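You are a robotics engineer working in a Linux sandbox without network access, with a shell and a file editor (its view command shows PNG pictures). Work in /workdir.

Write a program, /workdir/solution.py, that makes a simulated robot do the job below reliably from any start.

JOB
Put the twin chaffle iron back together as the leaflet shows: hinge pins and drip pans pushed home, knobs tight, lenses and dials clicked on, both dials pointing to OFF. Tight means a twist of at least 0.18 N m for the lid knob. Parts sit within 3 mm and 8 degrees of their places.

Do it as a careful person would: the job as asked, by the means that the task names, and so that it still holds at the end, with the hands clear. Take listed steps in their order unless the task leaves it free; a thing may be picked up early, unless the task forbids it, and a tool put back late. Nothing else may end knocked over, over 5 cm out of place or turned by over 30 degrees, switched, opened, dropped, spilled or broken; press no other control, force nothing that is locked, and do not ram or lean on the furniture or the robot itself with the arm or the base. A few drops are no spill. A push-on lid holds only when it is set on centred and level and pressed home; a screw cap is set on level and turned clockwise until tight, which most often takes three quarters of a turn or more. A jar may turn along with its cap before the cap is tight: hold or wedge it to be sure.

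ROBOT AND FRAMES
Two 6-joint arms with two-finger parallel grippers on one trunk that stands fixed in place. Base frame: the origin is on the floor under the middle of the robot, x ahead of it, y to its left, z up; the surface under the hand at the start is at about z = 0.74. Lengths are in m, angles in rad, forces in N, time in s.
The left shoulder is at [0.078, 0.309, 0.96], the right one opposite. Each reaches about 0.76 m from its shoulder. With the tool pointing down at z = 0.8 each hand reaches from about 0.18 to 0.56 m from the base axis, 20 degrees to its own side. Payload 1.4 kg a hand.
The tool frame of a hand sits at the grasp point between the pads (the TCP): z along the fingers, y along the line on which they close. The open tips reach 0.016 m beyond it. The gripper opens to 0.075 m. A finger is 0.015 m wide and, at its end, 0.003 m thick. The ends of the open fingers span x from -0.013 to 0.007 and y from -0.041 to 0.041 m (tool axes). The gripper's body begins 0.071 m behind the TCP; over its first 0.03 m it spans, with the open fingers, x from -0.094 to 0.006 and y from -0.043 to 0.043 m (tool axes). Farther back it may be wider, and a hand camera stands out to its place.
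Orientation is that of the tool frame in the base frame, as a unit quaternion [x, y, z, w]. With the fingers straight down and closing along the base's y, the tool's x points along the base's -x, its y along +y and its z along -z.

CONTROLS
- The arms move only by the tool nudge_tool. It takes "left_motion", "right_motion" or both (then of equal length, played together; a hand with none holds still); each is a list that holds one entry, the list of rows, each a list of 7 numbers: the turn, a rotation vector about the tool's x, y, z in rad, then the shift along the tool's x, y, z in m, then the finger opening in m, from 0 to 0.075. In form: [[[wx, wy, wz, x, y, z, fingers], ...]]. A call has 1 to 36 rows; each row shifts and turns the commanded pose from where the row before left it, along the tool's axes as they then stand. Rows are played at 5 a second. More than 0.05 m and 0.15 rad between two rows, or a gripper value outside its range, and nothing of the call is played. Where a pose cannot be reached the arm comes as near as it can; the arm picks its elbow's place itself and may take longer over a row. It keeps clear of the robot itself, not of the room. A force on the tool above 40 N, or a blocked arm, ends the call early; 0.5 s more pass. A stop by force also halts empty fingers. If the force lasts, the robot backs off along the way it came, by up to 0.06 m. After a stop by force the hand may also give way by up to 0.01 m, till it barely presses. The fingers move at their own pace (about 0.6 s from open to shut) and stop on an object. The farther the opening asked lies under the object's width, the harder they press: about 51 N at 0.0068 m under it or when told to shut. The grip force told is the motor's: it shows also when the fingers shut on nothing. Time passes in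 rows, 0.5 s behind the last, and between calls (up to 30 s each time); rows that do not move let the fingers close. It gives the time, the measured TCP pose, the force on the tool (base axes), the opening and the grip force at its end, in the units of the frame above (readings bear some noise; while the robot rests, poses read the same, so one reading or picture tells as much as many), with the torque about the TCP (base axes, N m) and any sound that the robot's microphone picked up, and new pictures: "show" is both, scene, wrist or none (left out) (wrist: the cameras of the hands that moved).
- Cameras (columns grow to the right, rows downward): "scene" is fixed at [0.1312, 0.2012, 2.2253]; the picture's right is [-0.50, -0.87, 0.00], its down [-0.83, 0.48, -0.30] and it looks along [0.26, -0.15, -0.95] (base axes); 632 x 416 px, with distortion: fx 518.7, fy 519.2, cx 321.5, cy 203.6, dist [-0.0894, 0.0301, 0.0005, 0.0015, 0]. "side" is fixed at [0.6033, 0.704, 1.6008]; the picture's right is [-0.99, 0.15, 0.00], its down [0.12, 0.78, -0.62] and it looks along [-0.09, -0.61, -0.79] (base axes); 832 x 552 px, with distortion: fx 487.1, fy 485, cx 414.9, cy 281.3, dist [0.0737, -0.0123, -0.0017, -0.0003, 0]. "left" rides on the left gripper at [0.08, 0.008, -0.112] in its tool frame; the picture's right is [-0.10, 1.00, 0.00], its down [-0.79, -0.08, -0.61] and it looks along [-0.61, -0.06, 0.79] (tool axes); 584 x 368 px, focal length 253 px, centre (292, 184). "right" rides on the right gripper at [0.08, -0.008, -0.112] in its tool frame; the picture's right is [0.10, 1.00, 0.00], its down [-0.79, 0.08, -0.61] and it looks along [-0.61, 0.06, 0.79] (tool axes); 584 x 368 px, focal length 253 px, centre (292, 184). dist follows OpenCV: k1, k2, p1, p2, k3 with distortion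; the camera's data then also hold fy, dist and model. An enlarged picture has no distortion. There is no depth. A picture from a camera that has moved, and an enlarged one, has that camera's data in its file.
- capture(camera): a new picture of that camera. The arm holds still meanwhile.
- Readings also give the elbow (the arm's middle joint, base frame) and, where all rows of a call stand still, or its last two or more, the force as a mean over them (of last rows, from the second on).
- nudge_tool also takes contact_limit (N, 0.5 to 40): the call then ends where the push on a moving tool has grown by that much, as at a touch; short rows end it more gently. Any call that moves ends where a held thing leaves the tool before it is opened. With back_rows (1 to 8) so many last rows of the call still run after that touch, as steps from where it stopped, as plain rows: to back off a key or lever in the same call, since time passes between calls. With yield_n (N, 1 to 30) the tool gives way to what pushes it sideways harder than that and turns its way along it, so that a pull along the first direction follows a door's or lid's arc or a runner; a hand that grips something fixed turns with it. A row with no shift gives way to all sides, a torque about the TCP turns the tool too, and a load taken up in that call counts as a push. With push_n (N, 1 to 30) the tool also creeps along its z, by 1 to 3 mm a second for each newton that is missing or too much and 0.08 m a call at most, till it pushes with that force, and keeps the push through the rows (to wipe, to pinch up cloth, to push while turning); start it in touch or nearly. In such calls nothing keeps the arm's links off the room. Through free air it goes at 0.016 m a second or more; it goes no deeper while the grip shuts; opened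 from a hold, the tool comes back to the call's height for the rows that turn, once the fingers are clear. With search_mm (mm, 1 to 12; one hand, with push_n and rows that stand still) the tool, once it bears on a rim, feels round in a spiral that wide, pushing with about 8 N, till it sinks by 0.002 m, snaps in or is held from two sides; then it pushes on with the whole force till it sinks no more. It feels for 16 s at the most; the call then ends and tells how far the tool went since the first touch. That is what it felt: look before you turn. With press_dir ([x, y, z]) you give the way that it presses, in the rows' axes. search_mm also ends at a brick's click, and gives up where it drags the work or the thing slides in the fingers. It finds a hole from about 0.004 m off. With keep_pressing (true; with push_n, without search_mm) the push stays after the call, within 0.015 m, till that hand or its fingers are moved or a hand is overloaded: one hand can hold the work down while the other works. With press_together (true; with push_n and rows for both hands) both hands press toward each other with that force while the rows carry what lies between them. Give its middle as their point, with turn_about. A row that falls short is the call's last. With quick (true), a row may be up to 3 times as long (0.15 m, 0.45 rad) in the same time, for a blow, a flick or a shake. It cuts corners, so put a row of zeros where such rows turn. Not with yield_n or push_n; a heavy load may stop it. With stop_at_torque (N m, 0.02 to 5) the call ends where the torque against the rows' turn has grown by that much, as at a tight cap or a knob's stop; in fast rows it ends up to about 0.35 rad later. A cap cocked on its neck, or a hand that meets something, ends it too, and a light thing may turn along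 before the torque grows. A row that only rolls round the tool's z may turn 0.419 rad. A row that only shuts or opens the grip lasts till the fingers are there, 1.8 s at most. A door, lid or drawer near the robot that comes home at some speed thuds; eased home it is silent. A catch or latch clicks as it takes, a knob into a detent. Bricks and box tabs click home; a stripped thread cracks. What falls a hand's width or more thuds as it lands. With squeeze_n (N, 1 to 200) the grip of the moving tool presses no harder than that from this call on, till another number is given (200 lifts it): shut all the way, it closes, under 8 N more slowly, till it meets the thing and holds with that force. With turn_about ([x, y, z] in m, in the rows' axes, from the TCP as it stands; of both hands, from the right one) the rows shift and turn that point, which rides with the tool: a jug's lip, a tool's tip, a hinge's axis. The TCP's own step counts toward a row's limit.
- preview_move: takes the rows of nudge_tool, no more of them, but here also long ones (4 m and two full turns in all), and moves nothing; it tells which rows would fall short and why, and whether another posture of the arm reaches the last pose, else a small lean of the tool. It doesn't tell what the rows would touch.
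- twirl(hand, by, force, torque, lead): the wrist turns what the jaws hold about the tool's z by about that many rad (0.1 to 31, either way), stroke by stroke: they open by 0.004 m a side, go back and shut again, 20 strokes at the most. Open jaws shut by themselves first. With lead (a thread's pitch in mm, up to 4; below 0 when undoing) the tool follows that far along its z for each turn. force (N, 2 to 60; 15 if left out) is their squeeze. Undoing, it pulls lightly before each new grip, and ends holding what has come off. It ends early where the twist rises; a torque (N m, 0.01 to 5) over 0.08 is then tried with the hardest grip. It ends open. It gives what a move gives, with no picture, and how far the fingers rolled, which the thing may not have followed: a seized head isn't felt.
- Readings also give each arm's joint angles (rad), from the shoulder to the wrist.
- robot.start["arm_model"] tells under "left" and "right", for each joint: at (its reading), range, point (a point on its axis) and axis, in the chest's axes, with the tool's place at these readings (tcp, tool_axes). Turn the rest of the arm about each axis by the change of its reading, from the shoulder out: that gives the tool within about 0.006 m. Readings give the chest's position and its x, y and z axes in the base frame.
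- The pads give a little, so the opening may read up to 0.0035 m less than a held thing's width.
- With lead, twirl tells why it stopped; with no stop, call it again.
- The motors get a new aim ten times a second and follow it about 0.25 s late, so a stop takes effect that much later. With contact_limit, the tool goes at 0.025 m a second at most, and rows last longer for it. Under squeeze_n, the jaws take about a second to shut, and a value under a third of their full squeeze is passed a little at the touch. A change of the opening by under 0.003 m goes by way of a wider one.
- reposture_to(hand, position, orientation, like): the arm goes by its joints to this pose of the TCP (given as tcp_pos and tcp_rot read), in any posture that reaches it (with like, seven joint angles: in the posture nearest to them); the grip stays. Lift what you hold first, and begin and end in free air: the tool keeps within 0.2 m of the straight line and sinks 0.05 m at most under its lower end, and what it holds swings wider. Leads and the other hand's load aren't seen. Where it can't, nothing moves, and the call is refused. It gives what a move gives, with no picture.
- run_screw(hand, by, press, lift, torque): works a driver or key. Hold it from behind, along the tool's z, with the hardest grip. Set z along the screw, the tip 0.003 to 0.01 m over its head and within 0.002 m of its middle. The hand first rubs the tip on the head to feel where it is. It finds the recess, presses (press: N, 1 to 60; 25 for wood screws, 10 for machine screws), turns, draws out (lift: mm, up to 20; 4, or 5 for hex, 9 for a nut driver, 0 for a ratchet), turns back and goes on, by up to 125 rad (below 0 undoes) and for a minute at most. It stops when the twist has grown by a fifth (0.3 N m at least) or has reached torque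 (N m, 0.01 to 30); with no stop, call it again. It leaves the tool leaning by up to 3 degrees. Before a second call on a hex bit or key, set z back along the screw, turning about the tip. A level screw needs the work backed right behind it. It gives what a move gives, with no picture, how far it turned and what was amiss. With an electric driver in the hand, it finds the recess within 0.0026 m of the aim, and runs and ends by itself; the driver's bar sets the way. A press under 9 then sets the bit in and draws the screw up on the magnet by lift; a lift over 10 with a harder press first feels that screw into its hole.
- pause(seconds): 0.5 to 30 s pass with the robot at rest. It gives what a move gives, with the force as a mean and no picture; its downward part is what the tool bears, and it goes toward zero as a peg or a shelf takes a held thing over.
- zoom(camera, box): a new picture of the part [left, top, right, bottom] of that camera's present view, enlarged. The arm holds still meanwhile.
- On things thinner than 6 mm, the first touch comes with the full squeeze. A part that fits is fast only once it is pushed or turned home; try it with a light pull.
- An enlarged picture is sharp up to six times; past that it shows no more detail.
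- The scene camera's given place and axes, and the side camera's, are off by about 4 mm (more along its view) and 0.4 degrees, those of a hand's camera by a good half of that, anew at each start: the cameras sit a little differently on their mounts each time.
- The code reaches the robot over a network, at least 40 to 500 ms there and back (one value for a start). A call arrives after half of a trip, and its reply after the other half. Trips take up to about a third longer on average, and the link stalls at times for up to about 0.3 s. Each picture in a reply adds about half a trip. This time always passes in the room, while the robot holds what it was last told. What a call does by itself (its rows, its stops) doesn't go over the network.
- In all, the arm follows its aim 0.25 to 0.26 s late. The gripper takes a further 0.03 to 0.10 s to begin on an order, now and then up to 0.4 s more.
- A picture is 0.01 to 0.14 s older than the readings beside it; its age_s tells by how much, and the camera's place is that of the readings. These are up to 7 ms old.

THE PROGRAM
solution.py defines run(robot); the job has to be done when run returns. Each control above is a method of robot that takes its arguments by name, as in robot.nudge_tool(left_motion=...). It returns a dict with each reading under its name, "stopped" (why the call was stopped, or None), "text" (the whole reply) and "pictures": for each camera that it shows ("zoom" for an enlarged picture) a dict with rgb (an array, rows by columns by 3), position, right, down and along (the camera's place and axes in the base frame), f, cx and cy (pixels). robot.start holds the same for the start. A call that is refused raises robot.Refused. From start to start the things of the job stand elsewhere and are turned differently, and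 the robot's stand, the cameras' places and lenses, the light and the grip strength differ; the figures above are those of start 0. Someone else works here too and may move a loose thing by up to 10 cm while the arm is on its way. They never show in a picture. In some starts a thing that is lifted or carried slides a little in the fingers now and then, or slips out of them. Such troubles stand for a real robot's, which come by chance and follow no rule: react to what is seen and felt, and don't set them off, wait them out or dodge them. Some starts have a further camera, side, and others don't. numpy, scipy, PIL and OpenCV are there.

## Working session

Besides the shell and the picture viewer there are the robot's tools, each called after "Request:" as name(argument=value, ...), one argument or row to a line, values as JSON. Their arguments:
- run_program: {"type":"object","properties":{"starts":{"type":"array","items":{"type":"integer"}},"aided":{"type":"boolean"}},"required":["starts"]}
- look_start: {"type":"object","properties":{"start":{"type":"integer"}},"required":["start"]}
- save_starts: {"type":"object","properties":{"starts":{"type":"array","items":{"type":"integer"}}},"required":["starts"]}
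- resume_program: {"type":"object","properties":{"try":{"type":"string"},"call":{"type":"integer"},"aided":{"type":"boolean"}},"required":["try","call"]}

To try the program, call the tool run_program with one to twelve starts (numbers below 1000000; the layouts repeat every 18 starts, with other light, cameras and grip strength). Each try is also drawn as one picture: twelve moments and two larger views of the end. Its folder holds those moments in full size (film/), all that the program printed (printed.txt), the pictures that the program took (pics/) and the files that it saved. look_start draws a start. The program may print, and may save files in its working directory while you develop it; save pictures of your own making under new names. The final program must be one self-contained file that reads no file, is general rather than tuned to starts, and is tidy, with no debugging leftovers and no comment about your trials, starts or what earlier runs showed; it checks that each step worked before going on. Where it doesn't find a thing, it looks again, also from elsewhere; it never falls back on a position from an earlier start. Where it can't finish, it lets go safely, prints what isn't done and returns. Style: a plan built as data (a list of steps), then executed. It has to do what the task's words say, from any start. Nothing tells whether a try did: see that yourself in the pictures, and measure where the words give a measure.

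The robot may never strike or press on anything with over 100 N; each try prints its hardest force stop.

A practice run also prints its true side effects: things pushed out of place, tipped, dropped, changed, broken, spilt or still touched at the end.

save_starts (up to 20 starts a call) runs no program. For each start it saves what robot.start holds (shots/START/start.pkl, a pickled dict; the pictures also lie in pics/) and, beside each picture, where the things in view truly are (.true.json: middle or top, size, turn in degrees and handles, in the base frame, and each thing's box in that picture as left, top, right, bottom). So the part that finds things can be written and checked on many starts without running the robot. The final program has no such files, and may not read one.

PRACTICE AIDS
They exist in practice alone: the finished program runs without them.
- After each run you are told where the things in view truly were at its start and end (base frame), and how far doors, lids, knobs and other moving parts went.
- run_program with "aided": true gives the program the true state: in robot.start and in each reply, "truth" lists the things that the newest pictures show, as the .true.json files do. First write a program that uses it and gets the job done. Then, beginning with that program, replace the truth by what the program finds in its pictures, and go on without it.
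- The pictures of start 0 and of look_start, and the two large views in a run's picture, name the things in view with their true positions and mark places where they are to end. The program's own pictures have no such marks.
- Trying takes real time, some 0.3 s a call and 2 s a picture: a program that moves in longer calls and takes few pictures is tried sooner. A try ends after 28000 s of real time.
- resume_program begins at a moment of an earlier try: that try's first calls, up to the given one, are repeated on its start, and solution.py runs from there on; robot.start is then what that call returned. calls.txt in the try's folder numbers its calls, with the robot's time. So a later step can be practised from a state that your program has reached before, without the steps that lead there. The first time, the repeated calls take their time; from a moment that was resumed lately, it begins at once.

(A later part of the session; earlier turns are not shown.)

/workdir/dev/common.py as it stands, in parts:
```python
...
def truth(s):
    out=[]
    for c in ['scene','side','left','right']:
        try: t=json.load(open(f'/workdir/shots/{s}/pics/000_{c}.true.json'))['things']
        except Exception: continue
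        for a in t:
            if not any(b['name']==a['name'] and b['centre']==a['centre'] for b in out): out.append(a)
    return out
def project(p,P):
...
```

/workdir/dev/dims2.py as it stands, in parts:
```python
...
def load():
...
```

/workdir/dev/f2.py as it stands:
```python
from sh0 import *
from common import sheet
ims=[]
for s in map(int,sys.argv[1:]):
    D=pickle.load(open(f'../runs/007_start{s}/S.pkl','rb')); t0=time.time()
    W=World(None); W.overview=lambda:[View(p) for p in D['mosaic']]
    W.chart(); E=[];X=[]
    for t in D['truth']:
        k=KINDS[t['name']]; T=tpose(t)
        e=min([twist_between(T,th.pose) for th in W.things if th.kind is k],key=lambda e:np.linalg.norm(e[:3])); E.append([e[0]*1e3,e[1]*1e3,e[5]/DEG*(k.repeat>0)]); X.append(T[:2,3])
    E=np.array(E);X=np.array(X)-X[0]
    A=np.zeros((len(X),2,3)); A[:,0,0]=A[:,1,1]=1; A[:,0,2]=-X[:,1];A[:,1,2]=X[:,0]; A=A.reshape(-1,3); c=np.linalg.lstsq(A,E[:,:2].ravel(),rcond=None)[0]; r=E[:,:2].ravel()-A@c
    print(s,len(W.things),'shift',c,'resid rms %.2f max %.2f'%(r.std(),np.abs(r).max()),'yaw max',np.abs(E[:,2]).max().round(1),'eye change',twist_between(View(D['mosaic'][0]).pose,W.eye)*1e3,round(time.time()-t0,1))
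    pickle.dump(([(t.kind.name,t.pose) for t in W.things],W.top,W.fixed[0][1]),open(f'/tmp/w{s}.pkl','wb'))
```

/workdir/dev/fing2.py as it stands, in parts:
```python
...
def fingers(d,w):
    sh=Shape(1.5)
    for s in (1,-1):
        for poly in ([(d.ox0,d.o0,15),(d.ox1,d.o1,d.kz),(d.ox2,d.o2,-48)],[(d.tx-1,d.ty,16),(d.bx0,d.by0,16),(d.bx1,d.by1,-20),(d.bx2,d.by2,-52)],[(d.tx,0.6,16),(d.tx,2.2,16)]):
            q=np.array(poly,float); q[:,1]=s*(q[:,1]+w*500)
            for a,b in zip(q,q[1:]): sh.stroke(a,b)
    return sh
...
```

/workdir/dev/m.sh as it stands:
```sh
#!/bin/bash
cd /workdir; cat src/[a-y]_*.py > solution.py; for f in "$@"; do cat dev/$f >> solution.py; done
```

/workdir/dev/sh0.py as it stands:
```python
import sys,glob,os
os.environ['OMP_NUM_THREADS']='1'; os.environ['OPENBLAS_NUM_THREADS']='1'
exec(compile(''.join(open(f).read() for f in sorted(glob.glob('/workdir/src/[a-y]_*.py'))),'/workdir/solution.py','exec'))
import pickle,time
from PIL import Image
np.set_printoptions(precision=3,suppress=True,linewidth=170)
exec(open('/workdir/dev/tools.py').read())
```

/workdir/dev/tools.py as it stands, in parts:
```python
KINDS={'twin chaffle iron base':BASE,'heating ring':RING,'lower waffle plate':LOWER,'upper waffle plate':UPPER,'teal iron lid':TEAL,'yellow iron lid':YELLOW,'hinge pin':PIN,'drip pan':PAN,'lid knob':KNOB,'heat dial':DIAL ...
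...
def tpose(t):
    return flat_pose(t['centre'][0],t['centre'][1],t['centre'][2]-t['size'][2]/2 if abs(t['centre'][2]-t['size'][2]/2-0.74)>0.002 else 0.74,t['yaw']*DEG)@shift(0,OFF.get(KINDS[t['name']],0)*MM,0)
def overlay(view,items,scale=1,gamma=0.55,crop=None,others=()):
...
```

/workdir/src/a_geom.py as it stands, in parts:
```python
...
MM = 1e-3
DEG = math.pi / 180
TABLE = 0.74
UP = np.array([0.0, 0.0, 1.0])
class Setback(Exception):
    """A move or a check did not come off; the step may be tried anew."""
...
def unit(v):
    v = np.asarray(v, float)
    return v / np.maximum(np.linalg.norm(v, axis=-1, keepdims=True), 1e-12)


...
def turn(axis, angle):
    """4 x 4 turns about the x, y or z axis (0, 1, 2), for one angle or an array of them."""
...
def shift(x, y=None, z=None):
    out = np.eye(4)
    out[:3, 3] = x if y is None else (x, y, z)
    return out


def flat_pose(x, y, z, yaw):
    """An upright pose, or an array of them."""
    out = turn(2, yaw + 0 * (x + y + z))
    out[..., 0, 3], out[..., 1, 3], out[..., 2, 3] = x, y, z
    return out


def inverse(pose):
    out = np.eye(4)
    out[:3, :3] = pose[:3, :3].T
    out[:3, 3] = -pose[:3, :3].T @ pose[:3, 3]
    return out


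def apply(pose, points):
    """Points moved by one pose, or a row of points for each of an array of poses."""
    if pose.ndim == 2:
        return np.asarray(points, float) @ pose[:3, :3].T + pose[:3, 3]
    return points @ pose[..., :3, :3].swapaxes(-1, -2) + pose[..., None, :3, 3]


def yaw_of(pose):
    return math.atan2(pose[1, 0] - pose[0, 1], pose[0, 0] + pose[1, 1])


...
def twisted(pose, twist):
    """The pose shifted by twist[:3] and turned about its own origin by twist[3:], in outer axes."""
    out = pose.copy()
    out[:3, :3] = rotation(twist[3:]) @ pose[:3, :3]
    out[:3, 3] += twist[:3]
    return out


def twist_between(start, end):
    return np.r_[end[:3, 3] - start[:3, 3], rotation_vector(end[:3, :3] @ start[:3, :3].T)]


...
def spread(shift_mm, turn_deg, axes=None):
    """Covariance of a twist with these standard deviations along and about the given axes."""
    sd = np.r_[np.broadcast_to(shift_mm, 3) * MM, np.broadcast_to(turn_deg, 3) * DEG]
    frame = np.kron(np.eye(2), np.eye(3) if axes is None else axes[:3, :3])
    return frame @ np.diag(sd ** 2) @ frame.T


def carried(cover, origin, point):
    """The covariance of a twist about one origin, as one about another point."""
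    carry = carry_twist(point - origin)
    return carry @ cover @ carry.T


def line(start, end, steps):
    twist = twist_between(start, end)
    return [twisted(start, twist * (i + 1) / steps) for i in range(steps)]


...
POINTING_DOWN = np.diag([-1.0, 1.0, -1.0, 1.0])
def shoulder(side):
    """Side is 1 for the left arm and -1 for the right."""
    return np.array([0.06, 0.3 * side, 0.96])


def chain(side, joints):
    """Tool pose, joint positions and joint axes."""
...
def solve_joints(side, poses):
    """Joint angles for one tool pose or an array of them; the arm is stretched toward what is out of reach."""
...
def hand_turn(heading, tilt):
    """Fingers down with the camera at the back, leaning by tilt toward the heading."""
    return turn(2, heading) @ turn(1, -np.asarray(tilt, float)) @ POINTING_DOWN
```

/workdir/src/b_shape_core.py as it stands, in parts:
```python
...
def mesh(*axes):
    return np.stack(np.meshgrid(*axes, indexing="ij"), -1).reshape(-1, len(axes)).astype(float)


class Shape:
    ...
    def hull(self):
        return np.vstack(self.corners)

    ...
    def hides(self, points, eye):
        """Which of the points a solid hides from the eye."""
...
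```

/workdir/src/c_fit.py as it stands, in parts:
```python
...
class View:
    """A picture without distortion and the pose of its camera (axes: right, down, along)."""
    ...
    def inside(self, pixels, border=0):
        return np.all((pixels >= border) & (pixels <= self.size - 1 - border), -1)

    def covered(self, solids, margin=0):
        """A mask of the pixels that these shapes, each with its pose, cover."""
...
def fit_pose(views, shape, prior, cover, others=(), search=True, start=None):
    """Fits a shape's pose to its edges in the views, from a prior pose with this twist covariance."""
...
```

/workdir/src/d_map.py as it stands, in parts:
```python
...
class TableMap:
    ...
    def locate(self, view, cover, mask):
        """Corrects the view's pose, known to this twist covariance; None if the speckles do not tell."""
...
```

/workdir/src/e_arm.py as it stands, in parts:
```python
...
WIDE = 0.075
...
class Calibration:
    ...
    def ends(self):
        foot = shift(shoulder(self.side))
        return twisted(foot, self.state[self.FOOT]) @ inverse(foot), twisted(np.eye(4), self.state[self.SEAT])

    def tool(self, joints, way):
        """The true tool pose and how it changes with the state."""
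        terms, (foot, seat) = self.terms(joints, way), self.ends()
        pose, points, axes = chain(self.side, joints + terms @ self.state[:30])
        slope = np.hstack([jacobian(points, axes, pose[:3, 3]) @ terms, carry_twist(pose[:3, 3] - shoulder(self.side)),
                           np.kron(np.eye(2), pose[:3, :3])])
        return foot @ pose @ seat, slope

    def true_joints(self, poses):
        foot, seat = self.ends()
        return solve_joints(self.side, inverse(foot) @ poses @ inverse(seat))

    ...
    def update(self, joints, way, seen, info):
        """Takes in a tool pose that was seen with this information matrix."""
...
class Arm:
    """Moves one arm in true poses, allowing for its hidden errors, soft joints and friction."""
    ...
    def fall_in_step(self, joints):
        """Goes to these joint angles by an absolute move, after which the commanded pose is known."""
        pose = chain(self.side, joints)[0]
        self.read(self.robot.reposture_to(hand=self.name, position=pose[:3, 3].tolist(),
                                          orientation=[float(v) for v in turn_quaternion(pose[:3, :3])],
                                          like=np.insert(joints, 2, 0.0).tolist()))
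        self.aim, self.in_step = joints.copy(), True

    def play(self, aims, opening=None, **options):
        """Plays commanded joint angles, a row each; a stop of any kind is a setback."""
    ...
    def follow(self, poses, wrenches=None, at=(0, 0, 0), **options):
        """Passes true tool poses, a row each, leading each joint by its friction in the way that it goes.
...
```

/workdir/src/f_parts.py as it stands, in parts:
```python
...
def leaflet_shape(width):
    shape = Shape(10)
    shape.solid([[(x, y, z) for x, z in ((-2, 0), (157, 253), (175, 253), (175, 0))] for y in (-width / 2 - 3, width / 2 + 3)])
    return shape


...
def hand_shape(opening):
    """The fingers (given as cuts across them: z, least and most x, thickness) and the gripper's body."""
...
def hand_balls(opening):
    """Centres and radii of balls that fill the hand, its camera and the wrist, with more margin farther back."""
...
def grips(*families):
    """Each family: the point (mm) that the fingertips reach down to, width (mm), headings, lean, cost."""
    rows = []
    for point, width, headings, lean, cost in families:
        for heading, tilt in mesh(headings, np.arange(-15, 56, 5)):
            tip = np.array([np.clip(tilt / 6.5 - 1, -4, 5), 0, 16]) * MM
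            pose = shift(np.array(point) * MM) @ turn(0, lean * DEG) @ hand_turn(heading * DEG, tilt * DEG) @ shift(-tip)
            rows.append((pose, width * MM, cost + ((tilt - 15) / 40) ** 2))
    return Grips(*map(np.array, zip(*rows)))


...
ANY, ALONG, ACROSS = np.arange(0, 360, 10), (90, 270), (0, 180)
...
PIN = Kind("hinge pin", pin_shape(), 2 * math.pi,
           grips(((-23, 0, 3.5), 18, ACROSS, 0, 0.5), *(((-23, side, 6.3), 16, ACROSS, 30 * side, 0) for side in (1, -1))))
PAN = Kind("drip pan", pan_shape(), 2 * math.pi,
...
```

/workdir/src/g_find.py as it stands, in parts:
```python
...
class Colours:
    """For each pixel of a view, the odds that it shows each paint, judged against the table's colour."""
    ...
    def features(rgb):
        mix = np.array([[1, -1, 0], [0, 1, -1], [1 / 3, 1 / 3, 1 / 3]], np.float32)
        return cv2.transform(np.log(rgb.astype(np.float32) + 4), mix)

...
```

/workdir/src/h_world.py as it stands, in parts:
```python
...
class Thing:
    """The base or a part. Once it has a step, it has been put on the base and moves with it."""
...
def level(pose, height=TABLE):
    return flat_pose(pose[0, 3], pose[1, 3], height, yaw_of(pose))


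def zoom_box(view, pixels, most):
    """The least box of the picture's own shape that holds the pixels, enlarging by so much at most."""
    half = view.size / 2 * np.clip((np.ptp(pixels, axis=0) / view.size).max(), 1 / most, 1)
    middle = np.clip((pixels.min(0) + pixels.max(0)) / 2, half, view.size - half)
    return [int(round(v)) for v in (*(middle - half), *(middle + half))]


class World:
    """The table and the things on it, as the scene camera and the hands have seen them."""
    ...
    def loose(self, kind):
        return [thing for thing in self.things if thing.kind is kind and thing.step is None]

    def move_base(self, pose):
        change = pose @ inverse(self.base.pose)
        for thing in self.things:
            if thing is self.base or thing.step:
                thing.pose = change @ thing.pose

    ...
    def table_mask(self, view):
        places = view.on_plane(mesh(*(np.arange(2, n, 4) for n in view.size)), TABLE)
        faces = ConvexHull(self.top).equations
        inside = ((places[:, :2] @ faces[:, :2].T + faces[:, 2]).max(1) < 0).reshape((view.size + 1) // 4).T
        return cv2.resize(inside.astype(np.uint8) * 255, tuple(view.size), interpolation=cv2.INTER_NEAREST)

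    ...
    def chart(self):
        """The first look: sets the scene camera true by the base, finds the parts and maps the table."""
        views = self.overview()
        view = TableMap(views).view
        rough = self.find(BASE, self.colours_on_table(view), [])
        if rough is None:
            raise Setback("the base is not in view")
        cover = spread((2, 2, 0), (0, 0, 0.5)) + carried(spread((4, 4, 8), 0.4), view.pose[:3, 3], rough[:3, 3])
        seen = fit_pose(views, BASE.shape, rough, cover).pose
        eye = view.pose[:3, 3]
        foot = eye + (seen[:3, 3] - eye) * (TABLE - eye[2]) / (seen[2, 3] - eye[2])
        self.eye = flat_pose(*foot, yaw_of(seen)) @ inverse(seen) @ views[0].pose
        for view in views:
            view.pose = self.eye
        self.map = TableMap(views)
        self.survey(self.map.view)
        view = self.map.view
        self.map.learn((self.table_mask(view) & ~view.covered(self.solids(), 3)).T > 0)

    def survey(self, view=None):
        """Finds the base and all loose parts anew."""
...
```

```bash
cd /workdir; python - <<'E'
p='src/h_world.py'; s=open(p).read()
a=s.index('        cover = spread((2, 2, 0), (0, 0, 0.5)) + carried'); b=s.index('        for view in views:\n            view.pose = self.eye')
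s=s[:a]+'''        seen = fit_pose(views, BASE.shape, rough, spread((4, 4, 8), (0.01, 0.01, 0.5))).pose
        self.eye = shift(0, 0, TABLE - seen[2, 3]) @ views[0].pose
'''+s[b:]
s=s.replace("sets the scene camera true by the base","takes the scene camera's height from the base's size")
open(p,'w').write(s)
E
cat > src/i_hand.py <<'E'


# ---------------------------------------------------------------- an arm with its camera, among the things

def raised(pose, height):
    return shift(0, 0, height) @ pose


def backed(tools, distance):
    """Tool poses drawn back upward in the plane of their fingers."""
    out = tools.copy()
    out[..., :3, 3] += distance * unit(UP - tools[..., :3, 1] * tools[..., 2:3, 1])
    return out


class Hand(Arm):
    """Travels clear of the things, looks at them, and keeps track of the part that it holds."""
    MOUNTS = {1: (-0.4966, -0.5477, 1.6011), -1: (-0.5332, -0.4838, 1.4148)}
    FINGERS_BOX = [146, 110, 438, 294]

    def __init__(self, robot, name, world):
        super().__init__(robot, name)
        self.world, self.load, self.held, self.table_colour = world, None, None, None
        self.mount = twisted(shift(0.0796, 0.0078 * self.side, -0.1118), np.r_[0, 0, 0, self.MOUNTS[self.side]])
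        self.rest = shift(shoulder(self.side)) @ turn(2, 1.3 * self.side) @ shift(0.22, 0, 0.04) @ POINTING_DOWN

    def read(self, reply):
        super().read(reply)
        if getattr(self, "load", None):
            self.load.pose = self.pose @ self.held

    @property
    def solid(self):
        return hand_shape(min(self.width, WIDE)), self.pose

    def balls(self, opening):
        balls = hand_balls(opening)
        if self.load:
            corners = apply(self.held, self.load.kind.shape.hull)
            balls = np.vstack([balls, np.c_[corners, np.full(len(corners), 3 * MM)]])
        return balls

    def travel(self, goal, opening=None, margin=0.012):
        """Goes to a pose, up at first and down at last, and no higher than it takes to clear all things."""
        balls = self.balls(max(self.width, opening or 0))
        start, end = self.calibration.true_joints(np.array([self.pose, goal]))
        count = 2 + math.ceil(np.abs(end - start) @ (0.5, 0.4, 0.3, 0.15, 0.12, 0.08) / 0.025)
        foot, seat = self.calibration.ends()
        path = np.array([foot @ chain(self.side, start + (end - start) * share)[0] @ seat
                         for share in 0.5 - 0.5 * np.cos(np.linspace(0, math.pi, count))])
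        lifts, solids = np.zeros(count), self.world.solids(self.load)
        for _ in range(30):
            poses = path.copy()
            poses[:, 2, 3] += lifts
            close = self.world.gaps(poses, balls, solids) < margin
            if not close.any():
                break
            lifts += 0.008 * close
            lifts = np.minimum(np.maximum.accumulate(lifts), np.maximum.accumulate(lifts[::-1])[::-1])
        else:
            raise Setback("there is no free way")
        path[:, 2, 3] += np.max([np.pad(lifts, 2, "edge")[i:i + count] for i in range(5)], axis=0)
        self.follow([*self.steps(self.pose, path[0]), *path, *self.steps(path[-1], goal)], opening=opening)

    @staticmethod
    def steps(start, end, length=0.015):
        twist = twist_between(start, end)
        return line(start, end, 1 + int(max(np.linalg.norm(twist[:3]), 0.15 * np.linalg.norm(twist[3:])) / length))

    def glide(self, goal, length=0.012, **options):
        return self.follow(self.steps(self.pose, goal, length), **options)

    def settle(self, goal, point=(0, 0, 0.016), within=0.5 * MM):
        """Glides to a pose and corrects until this point of the tool reads as being there."""
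        for _ in range(4):
            self.glide(goal)
            if np.linalg.norm(apply(goal, point) - apply(self.pose, point)) < within:
                break

    def grip(self, opening, **options):
        return self.play([self.aim], opening, **options)

    def park(self):
        if np.linalg.norm(self.pose[:3, 3] - self.rest[:3, 3]) > 0.05:
            self.travel(self.rest, margin=0.025)

    def doubt(self, point):
        """The covariance of the hand's pose, as a twist about this point."""
        pose, slope = self.calibration.tool(self.joints, self.way)
        return carried(slope @ self.calibration.cover @ slope.T, pose[:3, 3], point)

    def look(self):
        """Takes a picture; the table's speckles in it correct the arm's calibration."""
        view = View(self.robot.capture(camera=self.name)["pictures"][self.name], self.pose @ self.mount)
        eye = view.pose[:3, 3]
        bare = ~view.covered([self.solid, *self.world.solids()], 5)
        fit = self.world.map.locate(view, 4 * self.doubt(eye) + spread(1, 0.3), bare)
        if fit:
            seen = fit.pose @ inverse(self.mount)
            cover = carried(fit.cover + spread(0.3, 0.08), eye, seen[:3, 3])
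            self.calibration.update(self.joints, self.way, seen, np.linalg.inv(cover))
            bare &= self.world.table_mask(view)
            self.table_colour = np.median(Colours.features(view.rgb[None, bare > 0][:, ::5])[0], 0)
            self.read(self.reply)
        view.pose, view.located = self.pose @ self.mount, bool(fit)
        return view

    def zoom(self, view, points, most=4):
        box = zoom_box(view, np.clip(view.project(points)[0], 0, view.size), most)
        return View(self.robot.zoom(camera=self.name, box=box)["pictures"]["zoom"], view.pose)

    def get_bearings(self):
        """Measures the camera's mount on the fingers, then the arm's errors from a few poses over the table."""
        for i, (reach, swing, heading, tilt) in enumerate(((0.33, 0, 0, 0), (0.42, -0.4, 0.4, 15), (0.45, 0.2, -0.7, 30),
                                                           (0.36, -0.3, -1.3, 0), (0.48, -0.1, -0.1, 25))):
            place = shoulder(self.side) + reach * np.array([math.cos(swing), self.side * math.sin(swing), 0])
            self.travel(shift(*place[:2], TABLE + 0.15) @ hand_turn(heading * self.side, tilt * DEG), WIDE, 0.029)
            if i == 0:
                view = View(self.robot.zoom(camera=self.name, box=self.FINGERS_BOX)["pictures"]["zoom"], self.mount)
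                fit = fit_pose([view], hand_shape(WIDE), np.eye(4), spread((1.5, 1.5, 4), 0.25, self.mount))
                self.mount = inverse(fit.pose) @ self.mount if fit.seen > 0.3 else self.mount
            self.look()

    def see(self, thing, views, shift_mm, turn_deg, search=True):
        """Fits a thing that does not move with the hand; the result holds in the hand's present reckoning."""
        cover = spread(shift_mm, turn_deg) + self.doubt(thing.pose[:3, 3])
        return fit_pose(views, thing.kind.shape, thing.pose, cover, [self.solid, *self.world.solids(thing)], search)

    def shows(self, view, thing, pose):
        """How well the thing's colours show at this pose; None if too little of it is in view."""
        colours, odds, total = Colours(view, self.table_colour), [], 0
        for colour, spots in thing.kind.shape.spots.items():
            if colour != "table":
                points, total = apply(pose, spots), total + len(spots)
                free = view.inside(view.project(points)[0], 2)
                for shape, place in (self.solid, *self.world.solids(thing)):
                    free &= ~shape.hides(apply(inverse(place), points), apply(inverse(place), view.pose[:3, 3]))
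                odds += list(colours.at(colour, points[None])[0, free])
        return np.mean(odds) if len(odds) > 0.3 * total else None
E
cat > src/j_planner.py <<'E'


# ---------------------------------------------------------------- choosing hands, grips and stopovers

PLAY = 6 * MM


@dataclass
class Move:
    """One carry: a hand takes a thing by one of its grips to the stopover or, with none, to its seat."""
    cost: float
    hand: Hand
    thing: Thing
    grip: int
    stopover: np.ndarray = None


def seatings(step):
    """Poses in the base's frame at which a part may be let go, each with a cost."""
    rolls = {0: 0, 60: 1, -60: 1, 30: 4, -30: 4, 15: 4, -15: 4, 45: 4, -45: 4} if step.kind is PIN else {0: 0}
    shorts = (0, 8, 16, 22) if step.finish == "shove" else (0,)
    return [(shift(-step.way * short * MM) @ step.seat @ shift(0, 0, 8 * MM) @ turn(0, roll * DEG) @ shift(0, 0, -8 * MM),
             cost + short / 8) for roll, cost in rolls.items() for short in shorts]


class Planner:
    def __init__(self, world, hands):
        self.world, self.hands = world, hands

    @staticmethod
    def reach_costs(hand, tools):
        room = np.minimum(hand.calibration.room(tools), hand.calibration.room(backed(tools, 0.02)) + 0.03)
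        return np.where(room > 0.05, (0.14 / np.maximum(room, 0.05)) ** 2, np.inf)

    def costs(self, hand, tools, openings, solids, costs=0.0):
        """The cost of each tool pose for being near a joint's end or a thing; infinite if it cannot be taken."""
        costs = costs + self.reach_costs(hand, tools)
        for opening in np.unique(openings):
            pick = np.flatnonzero(np.isfinite(costs) & (openings == opening))
            gaps = self.world.gaps(tools[pick], hand_balls(min(opening, WIDE)), solids, 5 * MM) / MM
            costs[pick] += np.where(gaps > 0.6, 3 / np.maximum(gaps, 0.6) - 0.6, np.inf)
        return costs

    def take_costs(self, hand, thing, pose, costs=0.0):
        grips = thing.kind.grips
        return self.costs(hand, pose @ grips.poses, grips.widths + 2 * PLAY, self.world.solids(thing), costs + grips.costs)

    def seat_costs(self, hand, thing, step, seats, grips, widths):
        """Costs of putting a thing on each of these seats with the grip of the same rank, over the whole way in."""
        base, solids = self.world.base.pose, self.world.solids(thing)
        entries = step.seat[:3, 3] - step.way * (step.entry + 4) * MM
        starts = seats.copy()
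        starts[:, :3, 3] += np.outer((entries - seats[:, :3, 3]) @ step.way, step.way)
        costs = 0.5 * self.costs(hand, base @ starts @ grips, widths, solids)
        if step.finish == "screw":
            costs += self.reach_costs(hand, base @ seats @ turn(2, -40 * DEG) @ grips)
        return self.costs(hand, base @ seats @ grips, widths + PLAY, solids, costs)

    def best_seat_costs(self, hand, thing, step):
        """For each grip of a thing, the cost of its best way into the seat."""
        grips = thing.kind.grips
        costs = np.min([cost + self.seat_costs(hand, thing, step, np.tile(seat, (len(grips.poses), 1, 1)), grips.poses, grips.widths)
                        for seat, cost in seatings(step)], axis=0)
        return costs if thing.kind.repeat else np.tile(costs.reshape(len(ANY), -1).min(0), len(ANY))

    def best_seat(self, hand, step):
        """The best seat for the part as the hand now holds it, or None."""
        yaws = [0] if step.kind.repeat else np.arange(0, 360, 5) * DEG
        seats, costs = map(np.array, zip(*[(seat @ turn(2, yaw), cost) for seat, cost in seatings(step) for yaw in yaws]))
        costs = costs + self.seat_costs(hand, hand.load, step, seats, inverse(hand.held), np.full(len(seats), hand.width))
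        return seats[costs.argmin()] if np.isfinite(costs.min()) else None

    def stopovers(self, thing):
        """Poses on the table where the thing would stand well clear of the edge and of all else."""
        x, y, yaw = mesh(np.arange(0.2, 0.66, 0.02), np.arange(-0.6, 0.61, 0.025), np.arange(0, 360, 20) * DEG).T
        poses = flat_pose(x, y, TABLE, yaw)[::1 if thing.kind.repeat else 18]
        corners = thing.kind.shape.hull[:, :2]
        corners = np.vstack([corners[ConvexHull(corners).vertices], [0, 0]])
        free = np.zeros((500, 800), np.uint8)
        cv2.fillConvexPoly(free, ((self.world.top + (0, 0.8)) / (2 * MM))[:, ::-1].astype(np.int32), 1)
        for shape, pose in self.world.solids(thing):
            cv2.fillConvexPoly(free, cv2.convexHull(((apply(pose, shape.hull)[:, 1::-1] + (0.8, 0)) / (2 * MM)).astype(np.int32)), 0)
        room = cv2.distanceTransform(free, cv2.DIST_L2, 3) * 2 * MM
        outline = np.vstack([corners, 0.5 * (corners + np.roll(corners, 1, 0)), 0.5 * corners])
        cells = ((apply(poses, np.c_[outline, np.zeros(len(outline))])[..., :2] + (0, 0.8)) / (2 * MM)).astype(int)
        poses = poses[room[cells[..., 0], cells[..., 1]].min(1) > 0.014]
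        return poses[np.random.default_rng(0).permutation(len(poses))[:700]]

    def via_stopover(self, thing, takes, gives):
        """The best first carry to a stopover, given each hand's costs for taking and for seating by each grip."""
        poses, grips = self.stopovers(thing), thing.kind.grips

        def quick(table):
            """For each stopover, the cost by reach alone."""
            best = np.full(len(poses), np.inf)
            for hand, costs in table.items():
                few = np.flatnonzero(np.isfinite(costs))
                few = few[::len(few) // 45 + 1]
                if len(few):
                    best = np.minimum(best, (costs[few] + self.reach_costs(hand, poses[:, None] @ grips.poses[few])).min(1))
            return best

        way = 6 * np.linalg.norm(poses[:, :3, 3] - thing.pose[:3, 3], axis=1)
        bounds, moves = quick(takes) + np.minimum(quick(gives), 50 + 50 * poses[:, 0, 3]) + way, []
        for i in np.argsort(bounds)[:40]:
            if np.isinf(bounds[i]) or sum(move.cost < 50 for move in moves) > 8:
                break
            onward = min(self.take_costs(hand, thing, poses[i], costs).min() for hand, costs in gives.items())
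            for hand, costs in takes.items():
                costs = self.take_costs(hand, thing, poses[i], costs - grips.costs)
                moves.append(Move(8 + costs.min() + min(onward, 50 + 50 * poses[i, 0, 3]) + way[i], hand, thing, costs.argmin(), poses[i]))
        return moves

    def best_move(self, step, things):
        """The next carry that brings one of the things toward the step's seat, or None if none can be gripped."""
        seat, moves, tables = (self.world.base.pose @ step.seat)[:3, 3], [], {}
        for thing in things:
            takes = {hand: self.take_costs(hand, thing, thing.pose) for hand in self.hands}
            gives = tables[things[0]][1] if tables else {hand: self.best_seat_costs(hand, thing, step) for hand in self.hands}
            tables[thing] = takes, gives
            way = 10 * np.linalg.norm(thing.pose[:3, 3] - seat)
            moves += [Move((takes[hand] + gives[hand]).min() + way, hand, thing, (takes[hand] + gives[hand]).argmin())
                      for hand in self.hands]
        if min(move.cost for move in moves) > 16:
            for thing in things:
                for move in self.via_stopover(thing, *tables[thing]):
                    move.cost += 10 * np.linalg.norm(move.stopover[:3, 3] - seat)
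                    moves.append(move)
        best = min(moves, key=lambda move: move.cost)
        return best if np.isfinite(best.cost) else None
E
cat > dev/p1.py <<'E'
from sh0 import *
from common import truth
class FakeRobot: pass
def setup(s):
    R=FakeRobot(); R.start=pickle.load(open(f'/workdir/shots/{s}/start.pkl','rb'))
    W=World(None); T=truth(s)
    W.things=[Thing(KINDS[t['name']],level(tpose(t))) for t in T]; W.base=W.things[0]
    if s<9:
        L,top,lp=pickle.load(open(f'/tmp/w{s+18}.pkl','rb')); K={k.name:k for k in KINDS.values()}
        off=W.base.pose@inverse(L[0][1])
        W.things=[Thing(K[n],off@p) for n,p in L]; W.base=W.things[0]; W.top=top+off[:2,3]; W.fixed=[(leaflet_shape(420),off@lp)]
    else:
        P=np.array([t.pose[:2,3] for t in W.things]); x0=P[:,0].min()-0.035; W.top=np.array([(x0,-0.6),(x0+0.7,-0.6),(x0+0.7,0.6),(x0,0.6)]); W.fixed=[(leaflet_shape(420),flat_pose(x0+0.5,W.base.pose[1,3],TABLE,0))]
    return W,[Hand(R,n,W) for n in ('left','right')]
def describe(g):
    return '%d'%round(math.degrees(math.acos(-g[2,2])))
if __name__=='__main__':
  for s in map(int,sys.argv[1:]):
    W,H=setup(s); P=Planner(W,H); out=[]; t0=time.time()
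    for st in PLAN:
        o=st.kind.name.split()[-1 if st.kind not in (LOWER,UPPER) else 0][:4]+':'
        th=W.loose(st.kind)
        if not th: continue
        for hop in range(4):
            m=P.best_move(st,th)
            if m is None: o+='NONE'; m=Move(0,H[0],th[0],0); break
            o+=f"{m.hand.name[0]}{describe(st.kind.grips.poses[m.grip])}/{m.cost:.0f}"
            if m.stopover is None: break
            o+='>'; m.thing.pose=m.stopover
        m.thing.pose=W.base.pose@st.seat; m.thing.step=st; out.append(o)
    print(s,' '.join(out),'t=%.0f'%(time.time()-t0),flush=True)
E
cd dev; python f2.py 18 19 20 21 22 23 24 25 26 | cut -c1-90 | tail -2; (python p1.py 0 1 2 3 4 5 6 7 8 > /tmp/o1 2>&1 &) ; python p1.py 9 10 11 12 13 14 15 16 17 > /tmp/o2 2>&1; sleep 20; cat /tmp/o1 /tmp/o2
```

```text
25 19 shift [  4.419 -11.48   -1.596] resid rms 0.57 max 1.41 yaw max 2.2 eye change [ 0. 
26 19 shift [-6.315  1.527  4.087] resid rms 0.64 max 1.62 yaw max 1.6 eye change [0.    0
0 ring:l40/4 ring:r40/4 lowe:r30/5 lowe:l25/16>l40/8 uppe:l30/3 uppe:r25/4 lid:l35/4 lid:r30/5 pin:l0/10 pin:NONE knob:l30/3 knob:r30/2 lens:l0/2 lens:r35/3 dial:l5/2 dial:r0/2 pan:l40/7 pan:r30/7 t=13
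1 ring:l40/4 ring:r40/6 lowe:l40/3 lowe:r35/3 uppe:l45/5 uppe:r35/5 lid:l50/5 lid:r55/17>r40/3 pin:l45/11 pin:NONE knob:l45/4 knob:r40/4 lens:r35/3 lens:l40/4 dial:l30/2 dial:r0/2 pan:l50/13>l40/2 pan:r50/15>l50/2 t=16
2 ring:r40/4 ring:r40/5 lowe:r35/4 lowe:l15/12>r35/4 uppe:r35/6 uppe:l15/14>l50/6 lid:l35/4 lid:r35/4 pin:l50/9 pin:r50/10 knob:r35/3 knob:r35/5 lens:r0/2 lens:r0/3 dial:r30/3 dial:r0/2 pan:r30/7 pan:l45/14>r40/3 t=16
3 ring:l40/3 ring:l45/7 lowe:r20/5 lowe:l10/19>r45/9 uppe:l25/5 uppe:r50/8 lid:l45/14>l30/4 lid:r45/15>r55/5 pin:l30/3 pin:r0/19>l45/9 knob:l25/2 knob:l50/7 lens:r35/3 lens:r40/5 dial:r15/1 dial:r50/8 pan:l50/10 pan:r30/17>r35/7 t=18
4 ring:r45/5 ring:l40/3 lowe:r15/17>r50/9 lowe:l40/4 uppe:r15/13>r45/5 uppe:l45/8 lid:l25/14>r50/4 lid:r30/4 pin:r0/16>r40/6 pin:NONE knob:r50/4 knob:r25/2 lens:l40/4 lens:r40/4 dial:l0/77>l0/77>l0/77>l0/77> dial:r35/4 pan:l45/7 pan:r50/8 t=52
9 ring:l40/4 ring:r40/4 lowe:l35/3 lowe:r5/3 uppe:l25/4 uppe:r30/5 lid:l30/4 lid:r25/4 pin:NONE pin:NONE knob:l30/4 lens:l0/3 dial:l5/2 pan:l50/14>l40/3 pan:NONE t=12
10 ring:r40/5 ring:r0/5 lowe:l40/3 lowe:r0/3 uppe:l45/5 uppe:r20/4 lid:l40/5 lid:r50/10 pin:l50/10 pin:NONE knob:r35/2 lens:r0/3 dial:r30/2 pan:r40/4 pan:l50/16>r40/3 t=11
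11 ring:l40/5 ring:r40/5 lowe:l35/2 lowe:r5/3 uppe:l30/5 uppe:r30/5 lid:l40/4 lid:r40/5 pin:l40/10 pin:NONE knob:l30/2 lens:l0/2 dial:l0/3 pan:l45/7 pan:r35/7 t=9
12 ring:l40/3 ring:r40/5 lowe:r35/4 lowe:l25/16>l40/8 uppe:l30/4 uppe:r25/4 lid:l35/13>l35/4 lid:r50/14>r30/4 pin:l15/11 pin:NONE knob:l30/4 lens:l0/2 dial:l0/1 pan:r40/5 pan:NONE t=12
13 ring:l40/4 ring:l40/4 lowe:l0/3 lowe:r35/3 uppe:l20/5 uppe:r35/5 lid:l25/4 lid:r40/5 pin:NONE pin:NONE knob:l25/3 lens:l0/4 dial:l0/1 pan:l40/13>l40/3 pan:NONE t=11
14 ring:r0/4 ring:r40/5 lowe:r0/3 lowe:l10/17>r40/9 uppe:r15/4 uppe:l15/14>r45/6 lid:l55/6 lid:r35/13>r45/4 pin:l40/4 pin:NONE knob:r20/2 lens:r35/3 dial:r0/3 pan:r50/18>r5/3 pan:NONE t=13
15 ring:l40/5 ring:r40/4 lowe:l5/3 lowe:r35/3 uppe:l15/5 uppe:r30/5 lid:l55/14>l30/4 lid:r45/15 pin:r50/22>l50/11 pin:NONE knob:l30/3 lens:l0/2 dial:l5/2 pan:l40/3 pan:r40/4 t=14
16 ring:l40/5 ring:r40/4 lowe:l35/3 lowe:r35/3 uppe:l40/5 uppe:r30/5 lid:l45/4 lid:r30/4 pin:l15/13 pin:NONE knob:l35/2 lens:r35/3 dial:l5/3 pan:r40/4 pan:l45/9 t=9
17 ring:r40/4 ring:r40/5 lowe:r35/4 lowe:l30/17>l45/8 uppe:l35/5 uppe:r25/4 lid:l35/4 lid:r35/3 pin:r5/19>l50/10 pin:NONE knob:l35/3 lens:r0/4 dial:NONE pan:r40/14>r40/4 pan:NONE t=15
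```

```bash
cd /workdir; python - <<'E'
p='src/f_parts.py'; s=open(p).read()
s=s.replace('''grips(((-23, 0, 3.5), 18, ACROSS, 0, 0.5), *(((-23, side, 6.3), 16, ACROSS, 30 * side, 0) for side in (1, -1))))''','''grips(((-23, 0, 3.5), 18, ACROSS, 0, 0.5), ((-22, 0, 12.6), 18, ALONG, 0, 2),
                 *(((-23, side, 6.3), 16, ACROSS, 30 * side, 0) for side in (1, -1))))''')
s=s.replace("np.arange(-15, 56, 5)","np.arange(-15, 61, 5)")
open(p,'w').write(s)
E
cd dev; sed -i "s/if m is None: o+='NONE';/if m is None: o+='NONE'+str([(t.pose[:2,3].round(2).tolist(),round(yaw_of(t.pose)\/DEG)) for t in th]);/" p1.py; tail -4 /tmp/o1; python - <<'E'
from p1 import *
for s in (3,4,8,14):
    W,H=setup(s); st=PLAN[14]; print(s,W.base.pose[:2,3],[(W.base.pose@PLAN[i].seat)[:2,3] for i in (14,15)])
E
(python p1.py 0 1 3 4 5 6 7 8 > /tmp/o1 2>&1 &) ; python p1.py 9 10 11 12 13 14 15 16 17 > /tmp/o2 2>&1; sleep 45; cat /tmp/o1 /tmp/o2 | sed 's/ring.*lid:[^ ]* //'
```

```text
3 ring:l40/3 ring:l45/7 lowe:r20/5 lowe:l10/19>r45/9 uppe:l25/5 uppe:r50/8 lid:l45/14>l30/4 lid:r45/15>r55/5 pin:l30/3 pin:r0/19>l45/9 knob:l25/2 knob:l50/7 lens:r35/3 lens:r40/5 dial:r15/1 dial:r50/8 pan:l50/10 pan:r30/17>r35/7 t=18
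4 ring:r45/5 ring:l40/3 lowe:r15/17>r50/9 lowe:l40/4 uppe:r15/13>r45/5 uppe:l45/8 lid:l25/14>r50/4 lid:r30/4 pin:r0/16>r40/6 pin:NONE knob:r50/4 knob:r25/2 lens:l40/4 lens:r40/4 dial:l0/77>l0/77>l0/77>l0/77> dial:r35/4 pan:l45/7 pan:r50/8 t=52
5 ring:l40/5 ring:r40/4 lowe:l35/4 lowe:r20/6 uppe:l30/5 uppe:r30/4 lid:l35/5 lid:r45/4 pin:l0/11 pin:NONE knob:l35/3 knob:r35/4 lens:l35/2 lens:l35/4 dial:l0/1 dial:r5/3 pan:r40/4 pan:l50/17>l40/4 t=12
6 ring:l40/4 ring:r40/6 lowe:r40/3 lowe:r0/3 uppe:l40/5 uppe:r25/5 lid:l30/4 lid:r25/4 pin:l10/13 pin:r5/10 knob:l35/2 knob:r25/3 lens:r0/3 lens:r0/3 dial:l5/2 dial:r0/3 pan:l30/7 pan:r35/13>l40/2 t=12
3 [0.579 0.024] [array([ 0.459, -0.058]), array([ 0.699, -0.058])]
4 [ 0.579 -0.065] [array([0.703, 0.011]), array([0.463, 0.023])]
8 [ 0.471 -0.171] [array([ 0.585, -0.081]), array([ 0.346, -0.098])]
14 [ 0.577 -0.172] [array([ 0.463, -0.262]), array([ 0.702, -0.245])]
0 pin:l0/10 pin:NONE[([0.68, 0.02], 126)] knob:l30/3 knob:r30/2 lens:l0/2 lens:r35/3 dial:l5/2 dial:r0/2 pan:l40/7 pan:r30/7 t=21
1 pin:l45/11 pin:r20/20>r50/8 knob:l45/4 knob:r40/4 lens:r35/3 lens:l40/4 dial:l30/2 dial:r0/2 pan:l50/13>l40/2 pan:r50/15>l50/2 t=20
3 pin:l30/3 pin:r0/19>l45/9 knob:l25/2 knob:l50/7 lens:r35/3 lens:r40/5 dial:r15/1 dial:r50/8 pan:l50/10 pan:r30/17>r35/7 t=17
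4 pin:r0/16>r40/6 pin:l50/10 knob:r50/4 knob:r25/2 lens:l40/4 lens:r40/4 dial:l0/77>l0/77>l0/77>l0/77> dial:r35/4 pan:l45/7 pan:r50/8 t=58
5 pin:l0/11 pin:NONE[([0.7, 0.04], 94)] knob:l35/3 knob:r35/4 lens:l35/2 lens:l35/4 dial:l0/1 dial:r5/3 pan:r40/4 pan:l50/17>l40/4 t=12
6 pin:l15/9 pin:r5/10 knob:l35/2 knob:r25/3 lens:r0/3 lens:r0/3 dial:l5/2 dial:r0/3 pan:l30/7 pan:r35/13>l40/2 t=13
7 pin:r25/15 pin:NONE[([0.69, 0.02], 1)] knob:r35/3 knob:r25/3 lens:r0/2 lens:r0/3 dial:l35/3 dial:r0/2 pan:r45/6 pan:NONE[([0.8, 0.2], 169)] t=12
8 pin:r20/15>r30/4 pin:l50/12 knob:r25/4 knob:r25/5 lens:r0/3 lens:r0/3 dial:r35/4 dial:r0/2 pan:l45/2 pan:r15/6 t=28
9 pin:NONE[([0.74, 0.24], 48), ([0.67, -0.1], -89)] pin:NONE[([0.67, -0.1], -89)] knob:l30/4 lens:l0/3 dial:l5/2 pan:l50/14>l40/3 pan:NONE[([0.74, -0.32], 155)] t=19
10 pin:l50/8 pin:NONE[([0.69, -0.13], 46)] knob:r35/2 lens:r0/3 dial:r30/2 pan:r40/4 pan:l50/16>r40/3 t=13
11 pin:l40/8 pin:r50/11 knob:l30/2 lens:l0/2 dial:l0/3 pan:l45/7 pan:r35/7 t=9
12 pin:l35/9 pin:NONE[([0.69, -0.21], -129)] knob:l30/4 lens:l0/2 dial:l0/1 pan:r40/5 pan:NONE[([0.79, 0.27], 76)] t=13
13 pin:NONE[([0.77, 0.39], -89), ([0.69, -0.0], 140)] pin:NONE[([0.69, -0.0], 140)] knob:l25/3 lens:l0/4 dial:l0/1 pan:l40/13>l40/3 pan:NONE[([0.72, -0.26], 136)] t=11
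14 pin:l40/4 pin:r45/28>r50/16 knob:r20/2 lens:r35/3 dial:r0/3 pan:r50/18>r5/3 pan:NONE[([0.76, -0.43], -161)] t=20
15 pin:r50/22>l50/11 pin:NONE[([0.69, -0.01], 57)] knob:l30/3 lens:l0/2 dial:l5/2 pan:l40/3 pan:r40/4 t=13
16 pin:l40/6 pin:r40/7 knob:l35/2 lens:r35/3 dial:l5/3 pan:r40/4 pan:l45/9 t=9
17 pin:l45/8 pin:NONE[([0.69, -0.02], 3)] knob:l35/3 lens:r0/4 dial:NONE[([0.68, 0.06], 153)] pan:r40/14>r40/4 pan:NONE[([0.75, 0.25], 72)] t=13
```

```bash
cd /workdir/dev; cat > p2.py <<'E'
from p1 import *
for s in (0,2,5,7,9,10,12,13,15,17):
    W,H=setup(s); P=Planner(W,H)
    for th in W.loose(PIN):
        if th.pose[0,3]<0.64: continue
        line_=f'{s} pin {th.pose[:2,3].round(2)} {yaw_of(th.pose)/DEG:.0f} rel {(inverse(W.base.pose)@th.pose)[:2,3].round(3)}'
        for mis in ([0],[-15,15],[-30,30]):
            rows=[]
            for x in (-2,8):
              for m in mis:
                for lean in range(-55,56,5):
                    g=grips(((x,0,8),6,ACROSS,lean,0)).poses@shift(0,0,3.5*MM)
                    c=shift(x*MM,0,0.008); g=c@turn(2,m*DEG)@inverse(c)@g
                    rows+=[(a,lean,m,x) for a in g]
            G=np.array([r[0] for r in rows]); best=(np.inf,)
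            n=0
            for h in H:
                c=P.costs(h,th.pose@G,np.full(len(G),0.012),W.solids(th)); n+=np.isfinite(c).sum()
                if c.min()<best[0]:
                    i=c.argmin(); best=(round(c.min(),1),h.name[0],describe(G[i]),rows[i][1:],h.calibration.room(th.pose@G[i]).round(2))
            line_+=f' | {n} {best}'
        print(line_.replace('np.float64',''))
E
python p2.py
```

```text
0 pin [0.68 0.02] 126 rel [-0.036  0.149] | 0 (inf,) | 0 (inf,) | 0 (inf,)
2 pin [ 0.71 -0.42] 25 rel [0.326 0.202] | 45 ((0.5), 'r', '47', (-15, 0, -2), (0.29)) | 80 ((0.2), 'r', '50', (-5, -15, -2), (0.37)) | 85 ((0.1), 'r', '50', (-5, -30, -2), (0.41))
2 pin [0.67 0.13] -64 rel [-0.214  0.132] | 71 ((0.2), 'l', '51', (10, 0, -2), (0.4)) | 133 ((0.1), 'l', '50', (5, 15, -2), (0.51)) | 139 ((0.1), 'l', '50', (5, 30, -2), (0.65))
5 pin [0.7  0.04] 94 rel [-0.046  0.146] | 0 (inf,) | 0 (inf,) | 0 (inf,)
7 pin [0.69 0.02] 1 rel [-0.143  0.155] | 0 (inf,) | 18 ((1.0), 'l', '53', (-20, -15, -2), (0.18)) | 3 ((3.9), 'l', '50', (-5, -30, -2), (0.08))
9 pin [0.74 0.24] 48 rel [-0.258  0.207] | 7 ((1.9), 'l', '48', (-30, 0, 8), (0.17)) | 43 ((0.6), 'l', '53', (-20, -15, -2), (0.28)) | 39 ((0.5), 'l', '52', (-15, -30, -2), (0.26))
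9 pin [ 0.67 -0.1 ] -89 rel [0.09  0.147] | 0 (inf,) | 1 ((8.7), 'r', '48', (30, 15, 8), (0.07)) | 3 ((2.1), 'r', '45', (5, -30, 8), (0.12))
10 pin [ 0.69 -0.13] 46 rel [0.014 0.158] | 0 (inf,) | 0 (inf,) | 0 (inf,)
12 pin [ 0.69 -0.21] -129 rel [0.188 0.156] | 58 ((0.4), 'r', '42', (15, 0, 8), (0.36)) | 109 ((0.1), 'r', '50', (5, -15, 8), (0.55)) | 129 ((0.0), 'r', '50', (5, -30, 8), (0.66))
13 pin [0.77 0.39] -89 rel [-0.321  0.246] | 0 (inf,) | 0 (inf,) | 6 ((5.6), 'l', '61', (40, 30, 8), (0.08))
13 pin [ 0.69 -0.  ] 140 rel [0.072 0.16 ] | 0 (inf,) | 0 (inf,) | 0 (inf,)
15 pin [ 0.69 -0.01] 57 rel [0.022 0.156] | 0 (inf,) | 0 (inf,) | 0 (inf,)
15 pin [ 0.7  -0.35] -47 rel [0.357 0.181] | 63 ((0.2), 'r', '51', (10, 0, -2), (0.37)) | 123 ((0.1), 'r', '50', (5, 15, -2), (0.45)) | 94 ((0.1), 'r', '50', (5, 30, -2), (0.55))
17 pin [ 0.69 -0.02] 3 rel [-0.05   0.156] | 0 (inf,) | 0 (inf,) | 0 (inf,)
```

```bash
cd /workdir; cat > dev/hooks.py <<'E'


import pickle, time, os, sys
np.set_printoptions(precision=1, suppress=True, linewidth=200)
exec(open('/workdir/dev/tools.py').read())
LOG = open('log.txt', 'w')
CTX = {'n': 0, 'calls': 0}
def log(*a):
    print(*a, file=LOG, flush=True)
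def mmv(t):
    return np.r_[t[:3] * 1e3, t[3:] / DEG].round(1) if len(t) == 6 else (np.asarray(t) * 1e3).round(1)
_look = Hand.look
def look(self):
    before = self.pose; v = _look(self)
    log(f'  look {self.name} t={self.reply["time"]:.0f} located={v.located} innov', mmv(twist_between(before, self.pose)))
    return v
Hand.look = look
_follow = Arm.follow
def follow(self, poses, wrenches=None, *a, **k):
    try:
        return _follow(self, poses, wrenches, *a, **k)
    finally:
        r = self.reply
        log(f'  follow {self.name} t={r["time"]:.0f} n={len(poses)} err', mmv(twist_between(poses[-1], self.pose)), 'lag', mmv(self.aim - self.joints)[:0], ((self.aim - self.joints) * 1e3).round(0), 'F', np.array(r[self.name + '_wrist_force']), 'w=%.1f' % (self.width * 1e3), r['stopped'] or '')
Arm.follow = follow
E
cat > dev/e7.py <<'E'
def run(robot):
    W=World(robot); H=[Hand(robot,n,W) for n in ('left','right')]
    for h in H:
        h.fall_in_step(solve_joints(h.side,h.rest))
    W.chart()
    h=H[0]; h.get_bearings()
    g=grips(((-74,-58,38),26,[90],0,0)).poses[6]
    h.travel(raised(W.base.pose@g,0.05),0.04)
    for up in (0.05,0.02):
        h.glide(raised(W.base.pose@g,up))
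        v=h.look(); f=h.see(W.base,[v],(3,3,0.1),(0.05,0.05,1)); log('base',f.seen,mmv(twist_between(W.base.pose,f.pose)))
        cv2.imwrite(f'b{up}.png',overlay(v,[(BASE.shape,f.pose),h.solid],2)[...,::-1])
        if f.seen<0.35:
            h.park(); W.survey(); h.travel(raised(W.base.pose@g,up),0.04); v=h.look(); f=h.see(W.base,[v],(3,3,0.1),(0.05,0.05,1)); log('base',f.seen)
        W.move_base(f.pose)
    h.settle(W.base.pose@g); h.grip(0.0); log(h.reply['text'])
    P=h.pose
    for d in (0.02,0.04,0.06,0.09,0.12):
        h.follow(h.steps(h.pose,shift(-d,0,0)@P,0.006),[np.zeros(6)]*99)
    h.follow([h.pose],[np.zeros(6)]); h.grip(0.04); h.glide(raised(h.pose,0.05)); h.park()
E
dev/m.sh hooks.py e7.py
```

```text
(no output)
```

Request:
run_program(
  starts=[0],
)

```text
start 0: the program ran to its end; ended at 96 s after 43 calls; force stops 0; side effects: none; picture: runs/011_start0/film.png
truly, at the start (base frame, m): twin chaffle iron base middle [0.534, -0.02, 0.781], turned -90.0 degrees; heating ring middle [0.285, 0.144, 0.744], turned 142.0 degrees; lower waffle plate middle [0.539, 0.222, 0.748], turned 67.0 degrees; upper waffle plate middle [0.372, 0.323, 0.764], turned -7.0 degrees; teal iron lid middle [0.528, 0.407, 0.755], turned 173.0 degrees; hinge pin middle [0.375, 0.088, 0.748], turned 110.0 degrees; drip pan middle [0.688, 0.21, 0.75], turned -26.0 degrees; heating ring middle [0.312, -0.166, 0.744], turned 93.0 degrees; lower waffle plate middle [0.438, -0.28, 0.748], turned -4.0 degrees; upper waffle plate middle [0.348, -0.453, 0.764], turned 109.0 degrees; yellow iron lid middle [0.521, -0.482, 0.755], turned -10.0 degrees; hinge pin middle [0.683, 0.015, 0.748], turned 127.0 degrees; drip pan middle [0.658, -0.325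, 0.75], turned -169.0 degrees; lid knob middle [0.37, 0.21, 0.75], turned 142.0 degrees; heat dial middle [0.321, -0.052, 0.749], turned -154.0 degrees; lamp lens middle [0.35, 0.15, 0.747], turned -93.0 degrees
truly, at the end (base frame, m): twin chaffle iron base middle [0.469, -0.013, 0.781], turned -84.0 degrees; heating ring middle [0.285, 0.144, 0.744], turned 142.0 degrees; lower waffle plate middle [0.539, 0.222, 0.748], turned 67.0 degrees; upper waffle plate middle [0.372, 0.323, 0.764], turned -7.0 degrees; teal iron lid middle [0.528, 0.407, 0.755], turned 173.0 degrees; hinge pin middle [0.343, 0.087, 0.748], turned 96.0 degrees; drip pan middle [0.688, 0.21, 0.75], turned -26.0 degrees; heating ring middle [0.312, -0.166, 0.744], turned 93.0 degrees; lower waffle plate middle [0.438, -0.28, 0.748], turned -4.0 degrees; upper waffle plate middle [0.348, -0.453, 0.764], turned 109.0 degrees; yellow iron lid middle [0.521, -0.482, 0.755], turned -10.0 degrees; hinge pin middle [0.683, 0.015, 0.748], turned 127.0 degrees; drip pan middle [0.658, -0.325, 0.75], turned -169.0 degrees; lid knob middle [0.37, 0.21, 0.75], turned 142.0 degrees; heat dial middle [0.321, -0.052, 0.749], turned -154.0 degrees; lamp lens middle [0.35, 0.15, 0.747], turned -93.0 degrees
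```

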